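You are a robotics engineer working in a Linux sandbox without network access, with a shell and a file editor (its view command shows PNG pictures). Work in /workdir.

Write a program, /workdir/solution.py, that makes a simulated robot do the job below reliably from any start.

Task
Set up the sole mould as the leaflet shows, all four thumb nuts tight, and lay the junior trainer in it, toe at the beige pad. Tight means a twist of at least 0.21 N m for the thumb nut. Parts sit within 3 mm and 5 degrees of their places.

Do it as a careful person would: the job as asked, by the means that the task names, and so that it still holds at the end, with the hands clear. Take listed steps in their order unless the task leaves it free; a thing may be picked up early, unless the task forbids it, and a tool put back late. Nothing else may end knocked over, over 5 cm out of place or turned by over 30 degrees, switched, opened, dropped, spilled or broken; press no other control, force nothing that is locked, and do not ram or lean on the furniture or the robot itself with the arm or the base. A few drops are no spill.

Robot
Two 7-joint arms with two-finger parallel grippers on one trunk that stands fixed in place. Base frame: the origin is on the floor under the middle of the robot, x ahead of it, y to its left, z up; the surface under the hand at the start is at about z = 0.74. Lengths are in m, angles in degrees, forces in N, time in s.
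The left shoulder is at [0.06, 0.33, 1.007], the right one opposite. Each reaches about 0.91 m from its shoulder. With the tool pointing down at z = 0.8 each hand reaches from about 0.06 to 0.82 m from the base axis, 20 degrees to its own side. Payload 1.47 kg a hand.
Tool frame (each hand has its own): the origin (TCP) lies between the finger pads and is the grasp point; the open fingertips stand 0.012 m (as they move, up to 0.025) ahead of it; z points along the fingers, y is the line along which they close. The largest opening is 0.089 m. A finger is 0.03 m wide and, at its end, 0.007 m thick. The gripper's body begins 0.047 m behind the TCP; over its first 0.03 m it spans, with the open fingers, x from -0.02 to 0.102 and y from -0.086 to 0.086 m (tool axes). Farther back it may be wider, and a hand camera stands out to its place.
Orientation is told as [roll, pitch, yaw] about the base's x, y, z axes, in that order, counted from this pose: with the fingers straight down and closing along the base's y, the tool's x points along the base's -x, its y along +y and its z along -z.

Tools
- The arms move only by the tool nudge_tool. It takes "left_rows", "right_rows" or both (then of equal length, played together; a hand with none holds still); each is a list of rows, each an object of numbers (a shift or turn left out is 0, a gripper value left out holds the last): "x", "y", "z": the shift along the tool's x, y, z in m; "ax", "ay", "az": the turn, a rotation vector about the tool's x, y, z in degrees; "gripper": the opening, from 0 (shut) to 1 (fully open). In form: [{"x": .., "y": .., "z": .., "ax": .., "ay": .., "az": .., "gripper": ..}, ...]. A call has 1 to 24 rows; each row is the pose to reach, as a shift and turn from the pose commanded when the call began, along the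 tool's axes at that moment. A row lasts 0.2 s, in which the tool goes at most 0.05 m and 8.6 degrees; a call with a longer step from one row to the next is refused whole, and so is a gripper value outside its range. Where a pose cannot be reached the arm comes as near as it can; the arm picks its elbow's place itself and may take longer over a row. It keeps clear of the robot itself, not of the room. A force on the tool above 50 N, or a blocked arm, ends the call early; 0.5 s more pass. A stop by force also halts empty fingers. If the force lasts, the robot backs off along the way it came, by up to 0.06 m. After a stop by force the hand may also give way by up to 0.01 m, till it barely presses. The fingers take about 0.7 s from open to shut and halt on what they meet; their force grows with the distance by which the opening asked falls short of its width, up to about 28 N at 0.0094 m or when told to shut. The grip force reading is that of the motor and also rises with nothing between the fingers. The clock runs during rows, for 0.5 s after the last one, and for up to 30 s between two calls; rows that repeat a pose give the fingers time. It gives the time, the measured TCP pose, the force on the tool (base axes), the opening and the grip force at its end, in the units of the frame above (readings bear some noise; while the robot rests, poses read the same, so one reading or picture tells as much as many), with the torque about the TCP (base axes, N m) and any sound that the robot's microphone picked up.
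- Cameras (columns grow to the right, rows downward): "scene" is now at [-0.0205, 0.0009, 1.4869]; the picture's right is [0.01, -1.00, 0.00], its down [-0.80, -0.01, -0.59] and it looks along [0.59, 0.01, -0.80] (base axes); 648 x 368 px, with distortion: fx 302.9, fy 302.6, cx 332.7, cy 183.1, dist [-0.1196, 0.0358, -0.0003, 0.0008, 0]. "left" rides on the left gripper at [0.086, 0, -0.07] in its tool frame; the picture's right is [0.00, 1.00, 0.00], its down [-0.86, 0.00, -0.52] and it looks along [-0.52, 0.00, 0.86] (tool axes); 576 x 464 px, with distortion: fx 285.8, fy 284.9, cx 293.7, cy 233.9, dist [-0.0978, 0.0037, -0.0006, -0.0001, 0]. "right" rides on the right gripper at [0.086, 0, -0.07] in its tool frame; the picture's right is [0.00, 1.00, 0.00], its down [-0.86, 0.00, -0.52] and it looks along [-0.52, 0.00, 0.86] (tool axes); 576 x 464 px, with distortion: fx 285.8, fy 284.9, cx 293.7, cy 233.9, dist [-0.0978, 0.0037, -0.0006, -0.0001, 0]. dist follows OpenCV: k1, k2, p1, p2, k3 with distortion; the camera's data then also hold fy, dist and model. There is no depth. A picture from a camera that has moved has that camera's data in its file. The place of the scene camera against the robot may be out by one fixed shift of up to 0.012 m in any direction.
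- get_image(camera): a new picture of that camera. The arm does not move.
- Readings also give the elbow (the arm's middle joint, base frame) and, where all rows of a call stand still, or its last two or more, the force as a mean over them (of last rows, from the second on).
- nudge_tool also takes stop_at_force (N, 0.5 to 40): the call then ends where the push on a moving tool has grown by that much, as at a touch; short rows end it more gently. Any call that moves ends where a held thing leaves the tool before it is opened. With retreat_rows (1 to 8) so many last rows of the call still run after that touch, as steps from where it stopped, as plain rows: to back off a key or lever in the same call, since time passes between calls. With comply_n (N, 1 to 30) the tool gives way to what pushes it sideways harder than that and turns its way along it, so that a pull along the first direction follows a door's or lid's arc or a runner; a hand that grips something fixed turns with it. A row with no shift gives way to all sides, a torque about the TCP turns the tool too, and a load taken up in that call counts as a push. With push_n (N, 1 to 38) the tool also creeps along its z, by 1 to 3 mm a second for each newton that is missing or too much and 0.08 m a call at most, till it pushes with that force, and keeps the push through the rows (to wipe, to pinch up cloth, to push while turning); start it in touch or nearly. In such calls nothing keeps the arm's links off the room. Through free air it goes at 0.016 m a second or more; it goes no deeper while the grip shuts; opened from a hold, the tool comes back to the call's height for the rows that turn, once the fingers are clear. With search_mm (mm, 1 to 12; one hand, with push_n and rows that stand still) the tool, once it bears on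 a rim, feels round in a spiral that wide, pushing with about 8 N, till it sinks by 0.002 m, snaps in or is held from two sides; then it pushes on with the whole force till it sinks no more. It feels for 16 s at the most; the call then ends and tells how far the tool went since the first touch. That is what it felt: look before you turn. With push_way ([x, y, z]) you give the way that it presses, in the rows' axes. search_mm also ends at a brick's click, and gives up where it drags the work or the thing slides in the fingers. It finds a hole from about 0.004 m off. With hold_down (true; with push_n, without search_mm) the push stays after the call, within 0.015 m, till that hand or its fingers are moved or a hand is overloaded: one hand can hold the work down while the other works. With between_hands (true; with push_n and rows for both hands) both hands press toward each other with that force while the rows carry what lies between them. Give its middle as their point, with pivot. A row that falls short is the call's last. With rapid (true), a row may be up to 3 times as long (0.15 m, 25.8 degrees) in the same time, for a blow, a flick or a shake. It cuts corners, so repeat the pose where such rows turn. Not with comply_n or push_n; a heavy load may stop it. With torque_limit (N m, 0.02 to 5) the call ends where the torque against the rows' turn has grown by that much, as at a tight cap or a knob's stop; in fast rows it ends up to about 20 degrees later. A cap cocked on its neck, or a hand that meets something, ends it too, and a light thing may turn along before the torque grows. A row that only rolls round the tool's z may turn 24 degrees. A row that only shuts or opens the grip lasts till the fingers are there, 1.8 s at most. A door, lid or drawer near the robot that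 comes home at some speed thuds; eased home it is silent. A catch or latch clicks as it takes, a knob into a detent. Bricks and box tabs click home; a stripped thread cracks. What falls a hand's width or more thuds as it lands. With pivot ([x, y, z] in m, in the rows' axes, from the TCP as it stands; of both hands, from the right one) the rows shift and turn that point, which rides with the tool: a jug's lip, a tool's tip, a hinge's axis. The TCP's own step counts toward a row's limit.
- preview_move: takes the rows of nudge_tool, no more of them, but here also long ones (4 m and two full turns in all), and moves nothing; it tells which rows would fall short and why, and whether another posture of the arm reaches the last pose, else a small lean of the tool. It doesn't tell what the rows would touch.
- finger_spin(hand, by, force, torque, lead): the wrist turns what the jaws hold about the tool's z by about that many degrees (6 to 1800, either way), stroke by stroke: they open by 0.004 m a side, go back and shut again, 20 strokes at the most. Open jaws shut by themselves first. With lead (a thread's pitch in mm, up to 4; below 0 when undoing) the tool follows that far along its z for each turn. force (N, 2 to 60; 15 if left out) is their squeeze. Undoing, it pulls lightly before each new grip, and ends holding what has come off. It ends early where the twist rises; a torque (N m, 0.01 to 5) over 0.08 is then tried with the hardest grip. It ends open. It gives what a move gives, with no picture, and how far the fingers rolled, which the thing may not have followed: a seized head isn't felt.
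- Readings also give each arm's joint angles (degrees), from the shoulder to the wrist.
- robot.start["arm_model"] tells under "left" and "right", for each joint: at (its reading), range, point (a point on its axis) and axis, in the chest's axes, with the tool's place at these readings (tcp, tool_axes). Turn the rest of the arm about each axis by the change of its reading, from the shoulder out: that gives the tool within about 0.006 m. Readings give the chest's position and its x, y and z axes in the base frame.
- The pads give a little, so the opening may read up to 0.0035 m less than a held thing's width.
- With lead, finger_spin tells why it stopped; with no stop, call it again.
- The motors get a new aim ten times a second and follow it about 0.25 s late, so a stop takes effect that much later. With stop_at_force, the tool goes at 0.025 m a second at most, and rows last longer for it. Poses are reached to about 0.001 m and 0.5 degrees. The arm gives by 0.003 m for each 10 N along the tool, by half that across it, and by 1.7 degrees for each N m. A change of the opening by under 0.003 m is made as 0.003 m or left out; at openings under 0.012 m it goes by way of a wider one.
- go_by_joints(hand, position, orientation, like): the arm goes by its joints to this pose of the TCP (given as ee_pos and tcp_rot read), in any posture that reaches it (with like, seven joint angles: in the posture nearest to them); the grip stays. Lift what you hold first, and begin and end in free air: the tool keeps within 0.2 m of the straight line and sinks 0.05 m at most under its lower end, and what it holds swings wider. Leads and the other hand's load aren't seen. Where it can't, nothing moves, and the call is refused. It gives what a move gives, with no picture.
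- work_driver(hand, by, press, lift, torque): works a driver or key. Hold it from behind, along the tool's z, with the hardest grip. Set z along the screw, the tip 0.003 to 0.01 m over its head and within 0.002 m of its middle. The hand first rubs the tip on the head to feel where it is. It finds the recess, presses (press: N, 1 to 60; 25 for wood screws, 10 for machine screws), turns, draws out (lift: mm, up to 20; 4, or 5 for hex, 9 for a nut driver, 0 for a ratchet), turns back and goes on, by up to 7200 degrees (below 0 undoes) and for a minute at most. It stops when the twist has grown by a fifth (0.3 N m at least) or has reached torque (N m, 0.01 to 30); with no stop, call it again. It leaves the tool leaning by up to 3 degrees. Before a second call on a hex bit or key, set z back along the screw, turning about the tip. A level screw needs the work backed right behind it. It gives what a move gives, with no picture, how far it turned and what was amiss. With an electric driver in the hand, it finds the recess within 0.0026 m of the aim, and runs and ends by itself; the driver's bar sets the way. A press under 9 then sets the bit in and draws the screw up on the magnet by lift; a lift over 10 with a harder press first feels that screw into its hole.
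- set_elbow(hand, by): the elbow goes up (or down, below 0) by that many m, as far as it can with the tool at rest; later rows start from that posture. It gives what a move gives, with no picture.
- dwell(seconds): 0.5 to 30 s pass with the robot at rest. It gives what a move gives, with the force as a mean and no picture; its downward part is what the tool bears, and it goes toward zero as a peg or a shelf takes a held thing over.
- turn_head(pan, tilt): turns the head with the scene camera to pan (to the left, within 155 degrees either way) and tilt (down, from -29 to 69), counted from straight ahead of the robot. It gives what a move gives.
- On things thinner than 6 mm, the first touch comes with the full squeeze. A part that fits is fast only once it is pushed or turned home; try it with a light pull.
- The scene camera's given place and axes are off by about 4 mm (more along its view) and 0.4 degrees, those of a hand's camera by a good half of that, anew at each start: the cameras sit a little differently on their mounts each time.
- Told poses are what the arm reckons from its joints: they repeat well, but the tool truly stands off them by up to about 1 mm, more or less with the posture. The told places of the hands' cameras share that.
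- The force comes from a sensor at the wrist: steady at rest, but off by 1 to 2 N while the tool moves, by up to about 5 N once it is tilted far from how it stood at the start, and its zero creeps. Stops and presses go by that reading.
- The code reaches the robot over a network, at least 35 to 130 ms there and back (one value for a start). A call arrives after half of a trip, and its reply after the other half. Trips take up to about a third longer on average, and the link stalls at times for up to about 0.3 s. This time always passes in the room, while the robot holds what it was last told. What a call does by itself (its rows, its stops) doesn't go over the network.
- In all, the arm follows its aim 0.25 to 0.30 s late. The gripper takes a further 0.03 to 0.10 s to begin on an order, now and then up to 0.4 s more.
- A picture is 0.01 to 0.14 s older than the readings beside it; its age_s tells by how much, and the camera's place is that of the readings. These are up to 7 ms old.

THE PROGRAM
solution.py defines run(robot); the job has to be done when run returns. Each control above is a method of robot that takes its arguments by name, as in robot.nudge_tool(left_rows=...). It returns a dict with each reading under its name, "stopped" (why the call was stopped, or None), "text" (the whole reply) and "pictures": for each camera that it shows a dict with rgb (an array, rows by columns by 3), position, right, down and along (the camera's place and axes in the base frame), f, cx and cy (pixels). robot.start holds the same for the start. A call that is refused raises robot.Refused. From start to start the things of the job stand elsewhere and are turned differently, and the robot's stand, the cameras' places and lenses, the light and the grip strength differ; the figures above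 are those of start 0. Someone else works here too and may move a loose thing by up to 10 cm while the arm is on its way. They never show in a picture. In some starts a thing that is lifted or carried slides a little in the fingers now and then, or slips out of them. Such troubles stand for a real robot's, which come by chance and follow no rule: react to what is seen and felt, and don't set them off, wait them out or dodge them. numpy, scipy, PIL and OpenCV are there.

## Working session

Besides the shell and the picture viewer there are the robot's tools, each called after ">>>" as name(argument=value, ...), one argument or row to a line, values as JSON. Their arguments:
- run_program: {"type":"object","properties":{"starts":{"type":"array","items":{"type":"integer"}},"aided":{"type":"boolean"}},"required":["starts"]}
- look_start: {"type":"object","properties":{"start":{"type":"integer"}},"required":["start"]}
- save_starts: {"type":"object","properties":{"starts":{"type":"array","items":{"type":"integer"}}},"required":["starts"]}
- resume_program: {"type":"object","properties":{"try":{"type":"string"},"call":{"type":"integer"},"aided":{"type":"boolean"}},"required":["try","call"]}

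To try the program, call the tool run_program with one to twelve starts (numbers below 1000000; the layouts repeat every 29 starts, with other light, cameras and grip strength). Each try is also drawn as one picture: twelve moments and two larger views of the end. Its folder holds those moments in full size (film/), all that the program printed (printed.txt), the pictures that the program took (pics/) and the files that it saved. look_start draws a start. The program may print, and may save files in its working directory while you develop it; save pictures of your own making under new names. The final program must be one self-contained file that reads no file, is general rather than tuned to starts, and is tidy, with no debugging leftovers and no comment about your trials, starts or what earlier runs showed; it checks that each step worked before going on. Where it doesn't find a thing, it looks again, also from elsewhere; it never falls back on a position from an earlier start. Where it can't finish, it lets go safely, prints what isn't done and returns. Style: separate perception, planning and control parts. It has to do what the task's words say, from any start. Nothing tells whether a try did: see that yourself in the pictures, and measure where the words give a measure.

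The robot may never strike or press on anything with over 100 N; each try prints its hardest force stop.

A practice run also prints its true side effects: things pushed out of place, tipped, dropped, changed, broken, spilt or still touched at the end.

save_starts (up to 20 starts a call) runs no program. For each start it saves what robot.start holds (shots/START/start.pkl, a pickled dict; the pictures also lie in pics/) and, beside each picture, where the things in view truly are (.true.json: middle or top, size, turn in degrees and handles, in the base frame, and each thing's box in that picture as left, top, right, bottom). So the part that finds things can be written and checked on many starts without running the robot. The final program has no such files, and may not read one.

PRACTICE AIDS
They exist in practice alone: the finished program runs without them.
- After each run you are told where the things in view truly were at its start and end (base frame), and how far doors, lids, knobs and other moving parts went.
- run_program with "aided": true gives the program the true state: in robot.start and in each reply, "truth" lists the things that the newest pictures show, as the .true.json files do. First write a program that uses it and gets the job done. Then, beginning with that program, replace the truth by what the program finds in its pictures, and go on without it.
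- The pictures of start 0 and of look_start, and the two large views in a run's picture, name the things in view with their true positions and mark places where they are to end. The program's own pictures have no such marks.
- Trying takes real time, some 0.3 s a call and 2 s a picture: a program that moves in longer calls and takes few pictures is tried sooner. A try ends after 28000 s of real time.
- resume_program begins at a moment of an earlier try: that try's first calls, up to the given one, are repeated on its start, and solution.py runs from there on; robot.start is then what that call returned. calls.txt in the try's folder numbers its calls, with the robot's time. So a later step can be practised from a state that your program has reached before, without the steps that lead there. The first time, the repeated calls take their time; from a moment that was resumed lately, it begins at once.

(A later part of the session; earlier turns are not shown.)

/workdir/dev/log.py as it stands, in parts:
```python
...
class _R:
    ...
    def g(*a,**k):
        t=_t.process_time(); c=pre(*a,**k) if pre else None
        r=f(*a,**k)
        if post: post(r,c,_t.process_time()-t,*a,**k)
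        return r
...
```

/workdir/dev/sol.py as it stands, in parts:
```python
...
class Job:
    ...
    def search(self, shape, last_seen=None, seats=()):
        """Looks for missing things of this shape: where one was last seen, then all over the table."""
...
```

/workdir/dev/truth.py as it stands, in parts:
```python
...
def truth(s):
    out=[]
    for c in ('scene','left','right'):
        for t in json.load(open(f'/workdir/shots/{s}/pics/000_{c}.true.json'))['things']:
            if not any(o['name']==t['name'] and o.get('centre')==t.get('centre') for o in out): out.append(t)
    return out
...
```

View /workdir/runs/021_start1/film.png

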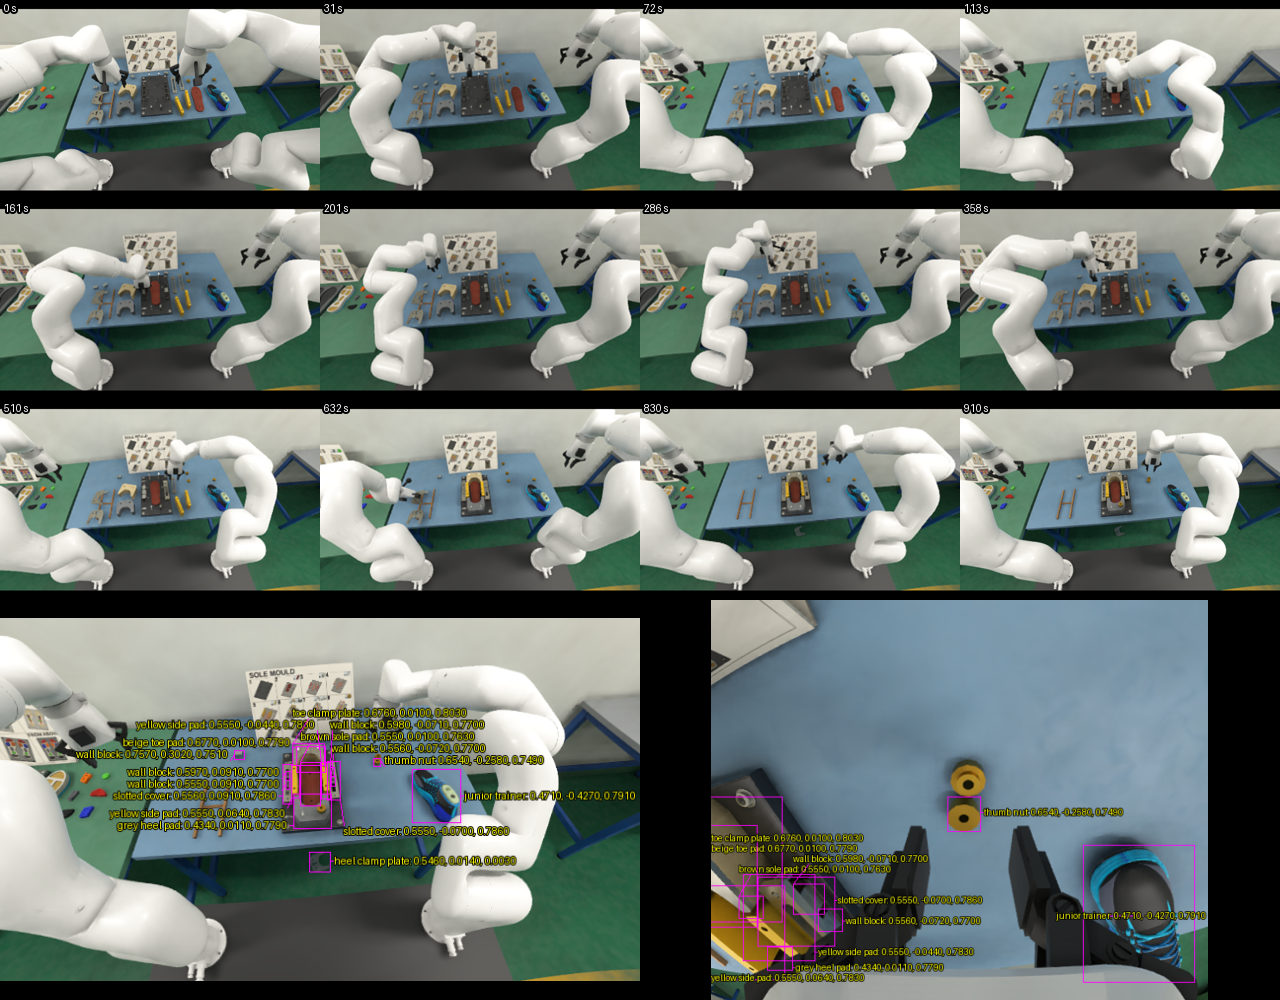

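```bash
cd /workdir/dev; cat > drops.py <<'EOF'
import sys,re,glob
for d in sys.argv[1:]:
  for f in sorted(glob.glob(f'/workdir/runs/{d}*/log.txt')):
    Ls=open(f).read().split('\n'); plan=''; zg=0; out=[]
    for i,l in enumerate(Ls):
        if ' PLAN ' in l: plan=re.sub(r' at \[.*?\]',' ',l.split('PLAN ')[1]).split(' skew')[0]
        m=re.search(r'\. nudge \w (\d+) .*?\[ *(\S+) +(\S+) +(\S+) *\] F',l)
        if m and 'stop_at_force' in l: g=[float(m.group(k)) for k in (2,3,4)]
        if 'held thing left' in l and m and 'MISHAP' not in l:
            p=[float(m.group(k)) for k in (2,3,4)]
            after=[re.search(r'vs truth.*?tilt \d+',x) for x in Ls[i:i+25] if (' rest ' in x or 'ABOUT' in x)]
            out.append('  %s DROP %s | %s up %.0f along %.0f | %s'%(l.split()[0],plan,re.search(r'row \d+',l).group(0)+'/'+m.group(1),p[2]-g[2],((p[0]-g[0])**2+(p[1]-g[1])**2)**.5,[re.sub(' +',' ',a.group(0)) for a in after if a][:1]))
        if 'SLID' in l: out.append('  %s SLID %s %s'%(l.split()[0],plan,re.sub(' +',' ',l.split('d(tool)')[1])[:90]))
        if 'has been moved' in l and 'MISHAP' in l: out.append('  %s MOVED %s'%(l.split()[0],plan))
    print(f.split('/')[3]); print('\n'.join(out[:14])) if out else 0
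EOF
python3 drops.py 009 010 011 021
```

```text
009_start0
009_start1
  [329 MOVED wall block left site 0 lean 0 cost 0.0 open +15 [556.9  -71.16 762.76] yaw 90.7 tilt 6.6 -> [555.57 -70.86 757.21] yaw 90.2 tilt 0.0  0.1s
009_start13
  [732 MOVED wall block left site 0 lean 0 cost 0.0 open +15 [718.49 216.46 742.54] yaw 90.6 tilt 4.6 -> [605.04 140.61 756.36] yaw 90.0 tilt 0.1  0.1s
009_start5
  [80 MOVED wall block left site 0 lean 0 cost 0.0 open +15 [555.52  -8.5  761.21] yaw 89.8 tilt 0.2 -> [554.08  -8.45 756.68] yaw -89.8 tilt 0.1  0.1s
  [1353 MOVED wall block left site 0 lean 0 cost 0.0 open +15 [558.22  -9.84 784.03] yaw 90.4 tilt 3.0 -> [554.08  -8.45 756.68] yaw -89.8 tilt 0.1  0.2s
010_start0
  [155 MOVED wall block left site 1 lean 32 cost 6.1 open +15 [887.57 322.74 741.47] yaw 157.2 tilt 0.0 -> [500. 216. 740.] yaw 90.0 tilt 0.0 RELAY 0.9s
  [174 MOVED slotted cover right site 2 lean 16 cost 3.6 open +15 [758.11 -53.39 739.96] yaw 175.2 tilt 0.0 -> [554.6  -20.24 780.13] yaw 90.0 tilt 0.1  0.1s
  [262 SLID grey heel pad right site 0 lean 8 cost 0.8 open +15 [395.63 288.56 741.29] yaw 179.7 tilt 0.0 -> [433.56  60.71 756.18] yaw -90.0 tilt 0.1  0.1s  [ 0.28 -0.18 0.92] [ 0.11 -0.58 -0.02] vs truth [-0.36 0.34 -0.82] -0.0 tilt 0 0.0s
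  [337 DROP toe clamp plate left site 1 lean 8 cost 1.4 open +15 [651.98 595.02 740.14] yaw -27.8 tilt 0.5 -> [675.03  60.83 799.4 ] yaw -89.9 tilt 0.1  0.0s | row 3/4 up 23 along 0 | ['vs truth [2.75 1.22 0.77] 2.2 tilt 0']
  [348 DROP toe clamp plate left site 0 lean 8 cost 1.2 open +15 [651.42 594.8  741.18] yaw -27.2 tilt 0.0 -> [675.03  60.83 799.4 ] yaw -89.9 tilt 0.1  0.0s | row 4/4 up 35 along 1 | ['vs truth [6.42 3.8 0.62] 3.9 tilt 0']
010_start1
  [89 SLID wall block left site 0 lean 0 cost 0.3 open +15 [692.64 318.92 740.  ] yaw 67.0 tilt 0.0 -> [554.81  91.08 757.13] yaw -89.8 tilt 0.0  0.2s  [ 2.41 0.31 -0.15] [ 0. 2.71 -0.14] vs truth [2.92 0.73 2.9 ] 0.1 tilt 1 0.0s
  [102 SLID wall block left site 0 lean 0 cost 1.0 open +15 [659.83 480.16 739.98] yaw 2.6 tilt 0.0 -> [513.45 -71.08 757.1 ] yaw 90.2 tilt 0.0  0.5s  [-0.21 0.3 3.1 ] [ 0.01 -0.01 0.02] vs truth [-0.75 -0.21 -0.12] 0.4 tilt 0 0.0s
  [120 SLID wall block left site 0 lean 0 cost 1.1 open +15 [674.19 403.89 741.11] yaw 47.3 tilt 0.0 -> [596.81  91.25 757.16] yaw -89.8 tilt 0.0  0.3s  [-0.84 0.15 2.07] [ 0.01 1.05 -0.1 ] vs truth [-0.41 0.25 0.22] 0.2 tilt 1 0.0s
  [191 SLID wall block right site 1 lean -16 cost 8.9 open +7 [497.04 145.23 741.12] yaw 120.3 tilt 0.0 -> [496.39 143.81 739.53] yaw 119.8 tilt 0.0 RELAY 7.4s  [ 7.81 0.06 -11.16] [ 0.13 27.57 0.52] vs truth [-2.74 4.92 7.59] -0.4 tilt 0 0.8s
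  [298 DROP beige toe pad left site 0 lean 8 cost 0.8 open +15 [593.23 215.68 740.09] yaw -109.8 tilt 0.0 -> [676.13  10.56 757.23] yaw -89.8 tilt 0.0  0.1s | row 4/4 up 40 along 0 | ['vs truth [-0.49 1.76 0.39] -8.5 tilt 0']
  [358 SLID grey heel pad left site 0 lean 0 cost 0.8 open +15 [435.62 221.19 739.83] yaw 91.8 tilt 0.0 -> [434.13   9.6  757.03] yaw -89.8 tilt 0.0  0.1s  [-0.14 -0.48 0.96] [ 0.08 -0.28 -0.66] vs truth [-0.03 1.94 -0.03] -0.1 tilt 0 0.0s
  [382 DROP toe clamp plate left site 1 lean 8 cost 1.3 open +15 [560.2  428.12 750.38] yaw -16.4 tilt 9.6 -> [676.09  10.56 799.23] yaw -89.8 tilt 0.0  0.0s | row 4/4 up 35 along 0 | ['vs truth [ 5.92 8.27 -0.71] 5.6 tilt 10']
  [401 DROP toe clamp plate left site 1 lean 8 cost 1.9 open +15 [553.37 420.38 750.88] yaw -21.4 tilt 9.9 -> [676.09  10.56 799.23] yaw -89.8 tilt 0.0  0.0s | row 3/4 up 23 along 1 | ['vs truth [ 5.49 3.56 -0.48] 2.6 tilt 11']
  [420 DROP toe clamp plate left site 2 lean 8 cost 2.4 open +15 [548.28 416.03 751.67] yaw -23.5 tilt 10.6 -> [676.09  10.56 799.23] yaw -89.8 tilt 0.0  0.0s | row 3/4 up 26 along 1 | ['vs truth [2.76 6.94 0.05] 2.6 tilt 11']
  [441 SLID toe clamp plate left site 1 lean 8 cost 1.7 open +15 [544.7  409.9  751.79] yaw -25.6 tilt 10.9 -> [676.09  10.56 799.23] yaw -89.8 tilt 0.0  0.0s  [-4.72 0.99 1.29] [-0.38 -6.87 3.41] vs truth [-0.06 1.08 0.96] 0.8 tilt 7 0.2s
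  [461 DROP heel clamp plate left site 1 lean -8 cost 1.6 open +15 [394.88 421.72 750.77] yaw 82.5 tilt 10.8 -> [434.1    9.61 799.03] yaw -89.8 tilt 0.0  0.1s | row 18/24 up 88 along 235 | ['vs truth [-120.28 154.12 5.52] 97.3 tilt 6']
  [481 DROP heel clamp plate left site 1 lean 8 cost 1.2 open +15 [515.29 268.69 746.14] yaw -14.8 tilt 6.3 -> [434.1    9.61 799.03] yaw -89.8 tilt 0.0  0.1s | row 12/16 up 89 along 203 | ['vs truth [ 52.91 119.38 -20.5 ] 54.1 tilt 29']
  [527 DROP heel clamp plate right site 1 lean 0 cost 1.6 open +15 [462.71 147.97 766.41] yaw -68.7 tilt 28.6 -> [434.02   9.58 798.45] yaw -90.0 tilt 0.1  0.1s | row 8/10 up 78 along 118 | []
010_start13
  [123 SLID wall block left site 0 lean 8 cost 1.0 open +15 [767.1  443.46 740.45] yaw 102.2 tilt 0.0 -> [647.27 140.49 756.46] yaw -90.1 tilt 0.1  0.2s  [-0.31 -0.16 0.44] [-0.03 0.05 0.19] vs truth [ 0.78 -0.55 0.05] -0.3 tilt 0 0.9s
  [141 SLID wall block left site 0 lean 8 cost 1.0 open +15 [780.04 283.67 740.45] yaw 80.6 tilt 0.0 -> [647.27 140.49 756.46] yaw -90.1 tilt 0.1  0.1s  [ 0.02 -0.29 -1.39] [-0.02 -2.81 0.14] vs truth [ 0.87 -0.55 2. ] -0.2 tilt 1 0.9s
  [314 SLID grey heel pad right site 0 lean 0 cost 0.2 open +15 [490.32 243.51 739.82] yaw -83.1 tilt 0.0 -> [484.87  59.76 755.89] yaw -90.0 tilt 0.1  0.0s  [-0.44 0.59 0.95] [-0.1 -0.14 -0.12] vs truth [ 0.61 -1.01 -1.11] 0.0 tilt 0 0.0s
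  [361 SLID toe clamp plate right site 1 lean -8 cost 7.6 open +15 [ 638.16 -154.13  739.55] yaw 179.0 tilt 0.1 -> [ 636.8  -151.86  739.47] yaw -60.0 tilt 0.0 RELAY 2.0s  [ 3.58 -0.58 1.66] [0.36 8.08 4.12] vs truth [ 0.58 -0.12 -0.68] -0.1 tilt 9 0.0s
  [388 SLID toe clamp plate right site 1 lean -8 cost 7.5 open +15 [ 637.32 -152.15  739.71] yaw -120.3 tilt 0.1 -> [ 636.8  -151.86  739.47] yaw -60.0 tilt 0.0 RELAY 2.7s  [ 3.74 -0.6 2.32] [0.28 7.74 3.65] vs truth [ 0.98 -0.02 -0.48] 0.1 tilt 8 0.1s
  [415 SLID toe clamp plate right site 1 lean -8 cost 7.6 open +15 [ 637.4  -151.37  739.54] yaw -120.0 tilt 0.0 -> [ 636.8  -151.86  739.47] yaw -60.0 tilt 0.0 RELAY 2.7s  [ 3. -0.44 2.01] [0.22 8.36 3.69] vs truth [ 1.15 0.14 -0.94] 0.1 tilt 8 0.0s
  [480 SLID heel clamp plate left site 0 lean -8 cost 0.8 open +15 [467.39 428.35 751.16] yaw -91.3 tilt 0.1 -> [484.12  59.73 798.35] yaw -90.1 tilt 0.1  0.0s  [ 4.08 -1.18 2.89] [0.35 6.99 4.23] vs truth [-0.3 0.71 0.1 ] -0.7 tilt 8 1.1s
  [482 SLID heel clamp plate left site 0 lean -8 cost 0.8 open +15 [467.39 428.35 751.16] yaw -91.3 tilt 0.1 -> [484.12  59.73 798.35] yaw -90.1 tilt 0.1  0.0s  [ 2.58 -0.01 0.58] [-0.01 10.74 0.81] vs truth [-0.66 -0.37 0.74] -1.1 tilt 11 1.1s
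  [484 SLID heel clamp plate left site 0 lean -8 cost 0.8 open +15 [467.39 428.35 751.16] yaw -91.3 tilt 0.1 -> [484.12  59.73 798.35] yaw -90.1 tilt 0.1  0.0s  [1.59 0.35 1.27] [-0.18 9.28 0.08] vs truth [-0.57 -0.65 0.12] -1.1 tilt 10 1.1s
010_start2
  [161 MOVED slotted cover left site 0 lean 0 cost 0.1 open +15 [627.71 -55.29 739.95] yaw 84.1 tilt 0.0 -> [555.5   29.34 781.07] yaw 90.1 tilt 0.1  0.1s
  [676 MOVED junior trainer right site 0 lean 0 cost 0.8 open +15 [ 547.13 -353.07  740.02] yaw 105.3 tilt 0.0 -> [554.78 109.86 766.85] yaw -90.0 tilt 0.1  0.0s
  [686 MOVED junior trainer right site 0 lean 0 cost 0.9 open +15 [ 546.77 -351.51  740.04] yaw 104.2 tilt 0.1 -> [554.78 109.86 766.85] yaw -90.0 tilt 0.1  0.0s
  [696 MOVED junior trainer right site 0 lean 0 cost 0.9 open +15 [ 546.73 -351.12  740.05] yaw 104.0 tilt 0.1 -> [554.78 109.86 766.85] yaw -90.0 tilt 0.1  0.0s
  [706 MOVED junior trainer right site 0 lean 0 cost 0.9 open +15 [ 546.68 -351.79  740.04] yaw 104.2 tilt 0.1 -> [554.78 109.86 766.85] yaw -90.0 tilt 0.1  0.0s
  [716 MOVED junior trainer right site 0 lean 0 cost 0.9 open +15 [ 546.5  -350.87  740.05] yaw 103.5 tilt 0.1 -> [554.78 109.86 766.85] yaw -90.0 tilt 0.1  0.0s
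  [726 MOVED junior trainer right site 0 lean 0 cost 0.9 open +15 [ 546.98 -351.57  740.04] yaw 103.9 tilt 0.1 -> [554.78 109.86 766.85] yaw -90.0 tilt 0.1  0.0s
  [736 MOVED junior trainer right site 0 lean 0 cost 0.9 open +15 [ 546.61 -351.3   740.05] yaw 103.5 tilt 0.1 -> [554.78 109.86 766.85] yaw -90.0 tilt 0.1  0.0s
  [746 MOVED junior trainer right site 0 lean 0 cost 0.9 open +15 [ 546.81 -351.75  740.05] yaw 103.6 tilt 0.1 -> [554.78 109.86 766.85] yaw -90.0 tilt 0.1  0.0s
  [756 MOVED junior trainer right site 0 lean 0 cost 0.9 open +15 [ 546.59 -351.83  740.04] yaw 103.8 tilt 0.1 -> [554.78 109.86 766.85] yaw -90.0 tilt 0.1  0.0s
  [768 MOVED junior trainer right site 0 lean 0 cost 0.9 open +15 [ 546.72 -351.1   740.05] yaw 103.8 tilt 0.1 -> [554.78 109.86 766.85] yaw -90.0 tilt 0.1  0.0s
010_start5
  [291 SLID grey heel pad left site 0 lean 0 cost 0.1 open +15 [426.02 131.76 740.48] yaw -29.1 tilt 0.0 -> [433.21 -89.79 756.47] yaw -89.9 tilt 0.1  0.0s  [-1.15 0.16 1.09] [ 0.1 -0.65 -0.44] vs truth [-0.63 1.35 -0.74] -0.2 tilt 0 1.0s
  [293 SLID grey heel pad left site 0 lean 0 cost 0.1 open +15 [426.02 131.76 740.48] yaw -29.1 tilt 0.0 -> [433.21 -89.79 756.47] yaw -89.9 tilt 0.1  0.0s  [-0.12 0.1 -0.18] [ 0.06 -0.01 0.12] vs truth [-0.09 1.1 -1.11] -0.3 tilt 1 1.1s
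  [295 SLID grey heel pad left site 0 lean 0 cost 0.1 open +15 [426.02 131.76 740.48] yaw -29.1 tilt 0.0 -> [433.21 -89.79 756.47] yaw -89.9 tilt 0.1  0.0s  [0.19 0.08 0.29] [ 0.01 -0.21 0.24] vs truth [-0.03 1.62 -1.03] -0.0 tilt 1 1.2s
  [393 DROP heel clamp plate left site 0 lean 0 cost 1.0 open +15 [423.28 364.24 748.88] yaw 134.3 tilt 7.7 -> [433.28 -89.82 798.47] yaw -89.9 tilt 0.1  0.0s | row 22/24 up 89 along 386 | ['vs truth [ -6.82 337.85 -16.61] -125.9 tilt 25']
  [414 DROP heel clamp plate right site 0 lean -8 cost 0.3 open +15 [430.25  26.37 765.01] yaw -99.8 tilt 24.2 -> [433.23 -89.53 798.92] yaw -90.0 tilt 0.1  0.0s | row 6/8 up 90 along 55 | ['vs truth [ 2.56 2.01 10.39] 4.1 tilt 16']
  [436 DROP heel clamp plate right site 0 lean -8 cost 0.3 open +15 [425.88  24.41 755.72] yaw -103.6 tilt 15.8 -> [433.23 -89.53 798.92] yaw -90.0 tilt 0.1  0.1s | row 3/8 up 76 along 7 | ['vs truth [-14.7 -11.06 2.5 ] 5.5 tilt 13']
  [459 DROP heel clamp plate right site 0 lean -8 cost 0.3 open +15 [439.88  36.04 752.49] yaw -109.3 tilt 13.3 -> [433.23 -89.53 798.92] yaw -90.0 tilt 0.1  0.0s | row 3/9 up 88 along 1 | ['vs truth [-9.6 -5.78 1.07] 7.5 tilt 12']
  [483 DROP heel clamp plate right site 0 lean 0 cost 0.2 open +15 [449.36  42.04 751.45] yaw -117.0 tilt 11.6 -> [433.23 -89.53 798.92] yaw -90.0 tilt 0.1  0.0s | row 4/10 up 89 along 2 | ['vs truth [-27.31 -24.04 2.39] 21.8 tilt 9']
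010_start9
  [133 MOVED wall block left site 0 lean 0 cost 1.1 open +15 [751.53 443.54 739.99] yaw 63.9 tilt 0.0 -> [647.08 -22.02 755.97] yaw -90.0 tilt 0.2  0.1s
  [263 SLID beige toe pad left site 0 lean -24 cost 1.7 open +15 [601.71 263.1  739.1 ] yaw -121.7 tilt 0.1 -> [726.02  59.03 755.74] yaw -90.0 tilt 0.2  0.0s  [-0.96 -0.35 -0.13] [-0.11 -0.11 -0.35] vs truth [ 0.59 -1.79 -0.27] 0.2 tilt 0 0.0s
  [723 MOVED junior trainer right site 0 lean 0 cost 0.4 open +15 [ 576.7  -408.94  740.01] yaw 176.9 tilt 0.0 -> [605.02  60.05 765.51] yaw -90.1 tilt 0.0  0.0s
  [729 MOVED junior trainer right site 0 lean 0 cost 0.4 open +15 [ 579.94 -409.46  740.03] yaw 179.6 tilt 0.0 -> [605.02  60.05 765.51] yaw -90.1 tilt 0.0  0.0s
  [735 MOVED junior trainer right site 0 lean 0 cost 0.4 open +15 [ 579.43 -409.81  740.04] yaw 178.9 tilt 0.0 -> [605.02  60.05 765.51] yaw -90.1 tilt 0.0  0.0s
  [741 MOVED junior trainer right site 0 lean 0 cost 0.4 open +15 [ 579.88 -409.8   740.04] yaw 179.5 tilt 0.0 -> [605.02  60.05 765.51] yaw -90.1 tilt 0.0  0.0s
  [745 MOVED junior trainer right site 0 lean 0 cost 0.4 open +15 [ 579.99 -409.79  740.05] yaw 179.5 tilt 0.0 -> [605.02  60.05 765.51] yaw -90.1 tilt 0.0  0.0s
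  [751 MOVED junior trainer right site 0 lean 0 cost 0.4 open +15 [ 575.19 -409.17  740.04] yaw 175.6 tilt 0.0 -> [605.02  60.05 765.51] yaw -90.1 tilt 0.0  0.0s
  [757 MOVED junior trainer right site 0 lean 0 cost 0.4 open +15 [ 579.92 -409.79  740.04] yaw 179.4 tilt 0.0 -> [605.02  60.05 765.51] yaw -90.1 tilt 0.0  0.0s
  [761 MOVED junior trainer right site 0 lean 0 cost 0.2 open +15 [ 580.48 -409.33  740.03] yaw 179.7 tilt 0.0 -> [605.02  60.05 765.51] yaw -90.1 tilt 0.0  0.0s
011_start0
  [129 SLID wall block left  lean -8  [-1.36 -0.91 2.48] [-0.01 -0.38 -0.02] vs truth [-0.39 -0.25 0.62] 0.1 tilt 0 0.0s
  [131 SLID wall block left  lean -8  [-0.01 0.29 -1.73] [-0.02 0.45 -0.15] vs truth [-0.56 1.21 0.03] 0.2 tilt 1 0.0s
011_start10
  [714 SLID junior trainer right  lean -40  [ 3.19 -2.21 -28.3 ] [-1.65 14.24 -1.54] vs truth [15.87 -5.92 24.66] 4.2 tilt 5 5.9s
  [716 SLID junior trainer right  lean -40  [-3.44 4.11 31.24] [ 3.18 -15.82 2.94] vs truth [-5.04 0.63 -6.8 ] -0.1 tilt 1 6.4s
  [718 SLID junior trainer right  lean -40  [ 4.68 -2.09 -26.09] [-1.11 13.35 -1.41] vs truth [15.36 -8.96 24.02] -0.1 tilt 4 5.9s
011_start11
  [43 MOVED sole pad right  lean 0
  [45 MOVED sole pad right  lean 0
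  [105 SLID wall block right  lean 8  [-0.39 1.3 1.13] [-0.11 -0.32 0.79] vs truth [-0.35 -0.31 -0.13] -1.1 tilt 1 0.0s
  [213 SLID slotted cover right  lean 0  [-0.83 0.58 2.55] [-0.01 -0.41 -0.09] vs truth [-1.26 -0.22 -0.46] 0.2 tilt 0 0.0s
  [285 SLID grey heel pad right  lean 0  [-0.82 -0.08 -1.25] [ 0.11 0.11 -0.27] vs truth [-1.23 -0.88 0.03] -0.3 tilt 0 0.0s
011_start13
  [130 SLID wall block left  lean 8  [ 0.19 0.05 -0.45] [ 0.01 -0.75 -0.09] vs truth [ 0.53 -0.24 0.74] 0.2 tilt 0 0.8s
011_start20
  [51 SLID sole pad left  lean 16  [-4.69 0.85 5.6 ] [ -0.29 -10.99 0.87] vs truth [-0.44 0.03 -0.55] 0.0 tilt 11 0.0s
  [115 MOVED sole pad left  lean -8
011_start3
  [216 SLID toe clamp plate left  lean -24  [ 1.25 -0.36 0.77] [0.09 0.34 0.15] vs truth [-0.36 -0.25 0.19] -0.4 tilt 1 0.0s
011_start4
  [130 DROP wall block left  lean 24 | row 9/19 up 100 along 223 | ['vs truth [-48.59 146.77 0.3 ] 86.7 tilt 0']
  [203 SLID yellow side pad right  lean 0  [-0.21 -1.35 -0.3 ] [-0.02 -0.1 -0.16] vs truth [ 0.75 0.52 -1.85] 0.2 tilt 2 0.0s
  [272 DROP heel clamp plate left  lean 0 | row 8/18 up 88 along 181 | ['vs truth [ -9.32 118.23 -11.87] -21.8 tilt 0']
  [637 MOVED junior trainer right  lean -24
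011_start6
  [288 SLID heel clamp plate left  lean 0  [-1.68 1.81 4.27] [-0. 4.04 -2.26] vs truth [-4.66 -4.44 2.82] 1.2 tilt 6 1.3s
011_start7
  [49 DROP sole pad left  lean 55 | row 4/4 up 37 along 0 | ['vs truth [ 1.03 6.22 -0.31] 2.9 tilt 0']
  [72 DROP sole pad left  lean 55 | row 4/4 up 40 along 1 | ['vs truth [409. 815. -0.] -21.0 tilt 0']
011_start8
  [200 SLID slotted cover left  lean 40  [-12.51 -0.03 10.06] [ 0.11 -12.03 -0.12] vs truth [ 0.38 -0.18 -0.67] 0.0 tilt 13 0.2s
  [202 SLID slotted cover left  lean 40  [-11.45 0.34 5.66] [ -0.04 -11.45 0.03] vs truth [ 0.62 -0.33 -0.12] -0.0 tilt 12 0.1s
  [204 SLID slotted cover left  lean 40  [-14.92 -0.4 2.12] [ 0.08 -12. -0.03] vs truth [-1.87 -0.1 0.6 ] 0.0 tilt 13 0.2s
021_start1
  [99 SLID wall block left  lean 16  [-1.12 0.25 4.64] [-0.03 -1.94 0.1 ] vs truth [-0.51 0.49 -1.59] -0.1 tilt 2 0.0s
  [116 DROP wall block left  lean 16 | row 4/14 up 76 along 60 | ['vs truth [ 0.79 10.8 76.18] 58.0 tilt 90']
  [281 DROP slotted cover right  lean 0 | row 4/4 up 40 along 0 | ['vs truth [ 2.23 -1.24 40.75] 2.8 tilt 0']
  [372 SLID grey heel pad left  lean 0  [-0.26 0.62 -2.07] [-0.08 0.33 0.36] vs truth [ 0.13 0.01 -0.1 ] 0.1 tilt 0 1.2s
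  [401 DROP heel clamp plate left  lean 0 | row 13/24 up 76 along 170 | ['vs truth [-134.82 259.47 824.16] -6.5 tilt 180']
  [480 DROP thumb nut right  lean 0 | row 1/16 up 44 along 0 | ['vs truth [87.35 -7.68 44.01] 165.4 tilt 0']
  [518 SLID thumb nut right  lean 0  [ 0.2 0.23 -0.49] [ 0.01 0.01 -0.05] vs truth [-247.4 297.41 94.86] -102.9 tilt 0 0.9s
  [520 SLID thumb nut right  lean 0  [-0.72 0.56 -3.82] [ 0.01 0.16 -0.01] vs truth [-247.76 296.37 98.68] -102.9 tilt 0 0.9s
  [522 SLID thumb nut right  lean 0  [-0.08 0.13 4.27] [ 0. -0.85 0.07] vs truth [-246.74 297.69 94.7 ] -103.0 tilt 0 0.9s
  [530 MOVED thumb nut right  lean 0
  [534 MOVED thumb nut right  lean 0
  [538 MOVED thumb nut right  lean 0
  [542 MOVED thumb nut right  lean 0
  [546 MOVED thumb nut right  lean 0
021_start12
021_start14
021_start15
021_start16
  [59 DROP sole pad right  lean 0 | row 4/4 up 40 along 1 | ['vs truth [ 1.45 0.22 39.68] 1.5 tilt 0']
  [290 SLID grey heel pad left  lean 0  [-0.4 -0.24 -1.38] [-0.04 0.24 -0.27] vs truth [ 0.19 0.22 -0.57] -0.2 tilt 0 0.0s
  [318 DROP heel clamp plate left  lean 0 | row 5/13 up 76 along 107 | ['vs truth [-28.25 -29.32 87.56] -13.2 tilt 0']
  [646 DROP junior trainer right  lean 0 | row 18/20 up 100 along 435 | ['vs truth [ 70.27 127.15 96.15] -1.1 tilt 0']
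021_start17
  [81 SLID wall block left  lean 0  [-0.74 -0.4 1.69] [-0. -1.38 0.06] vs truth [ 1.98 -1.3 2.38] 0.2 tilt 0 0.8s
  [189 SLID slotted cover right  lean 0  [-0.87 1.32 2.53] [-0.01 -0.14 -0.16] vs truth [ 0.96 -0.28 0.29] 0.3 tilt 0 0.0s
  [198 SLID slotted cover right  lean 0  [ 1.01 -1.34 -2.63] [0.02 0.13 0.15] vs truth [ 0.22 -0.4 -0.28] 0.2 tilt 2 1.4s
  [283 SLID toe clamp plate left  lean -24  [ 0.92 -0.73 1.84] [-0.03 0.24 0.02] vs truth [ 0.35 -0.08 0.37] 0.1 tilt 0 0.0s
  [285 SLID toe clamp plate left  lean -24  [-0.51 1.28 -1.37] [ 0.04 -0.32 -0.02] vs truth [ 0.9 -0.28 -0.09] 0.0 tilt 0 0.0s
  [624 MOVED junior trainer right  lean 0
021_start20
  [98 SLID wall block left  lean 16  [-0.59 0.49 -0.02] [ 0. 0.18 -0.01] vs truth [-1.02 -0.94 0.23] -0.1 tilt 0 0.8s
  [233 SLID beige toe pad left  lean 32  [-0.31 1.69 1.94] [-0.3 1.02 0.55] vs truth [-0.34 -0.26 0.63] -0.2 tilt 0 0.0s
021_start3
```

```bash
cd /workdir/dev; wc -l parts/*.py; ls; ls /workdir
```

```text
  114 parts/a_geometry.py
  321 parts/b_models.py
  568 parts/c_perception.py
  103 parts/d_kin.py
  284 parts/e_planner.py
  273 parts/f_control.py
  253 parts/g_job.py
 1916 total
ba.py
build.py
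colours.py
drops.py
ed.py
exp1.py
exp2.py
fitbase.py
fitparts.py
fitpins.py
lg.sh
lib0.py
lib1.py
log.py
mkres.py
mock.py
mont.py
only_survey.py
orth.py
parts
refine.py
res.py
rv.py
skip.py
sol.py
t1.py
t10.py
t11.py
t12.py
t13.py
t14.py
t15.py
t16.py
t17.py
t18.py
t19.py
t2.py
t20.py
t21.py
t22.py
t23.py
t3.py
t30.py
t31.py
t32.py
t33.py
t4.py
t40.py
t41.py
t42.py
t43.py
t5.py
t6.py
t7.py
t8.py
t9.py
t_det.py
t_shoe.py
truth.py
up.py
x_nut.py
x_tr.py
dev
pics
runs
shots
solution.py
start0
tmp
```

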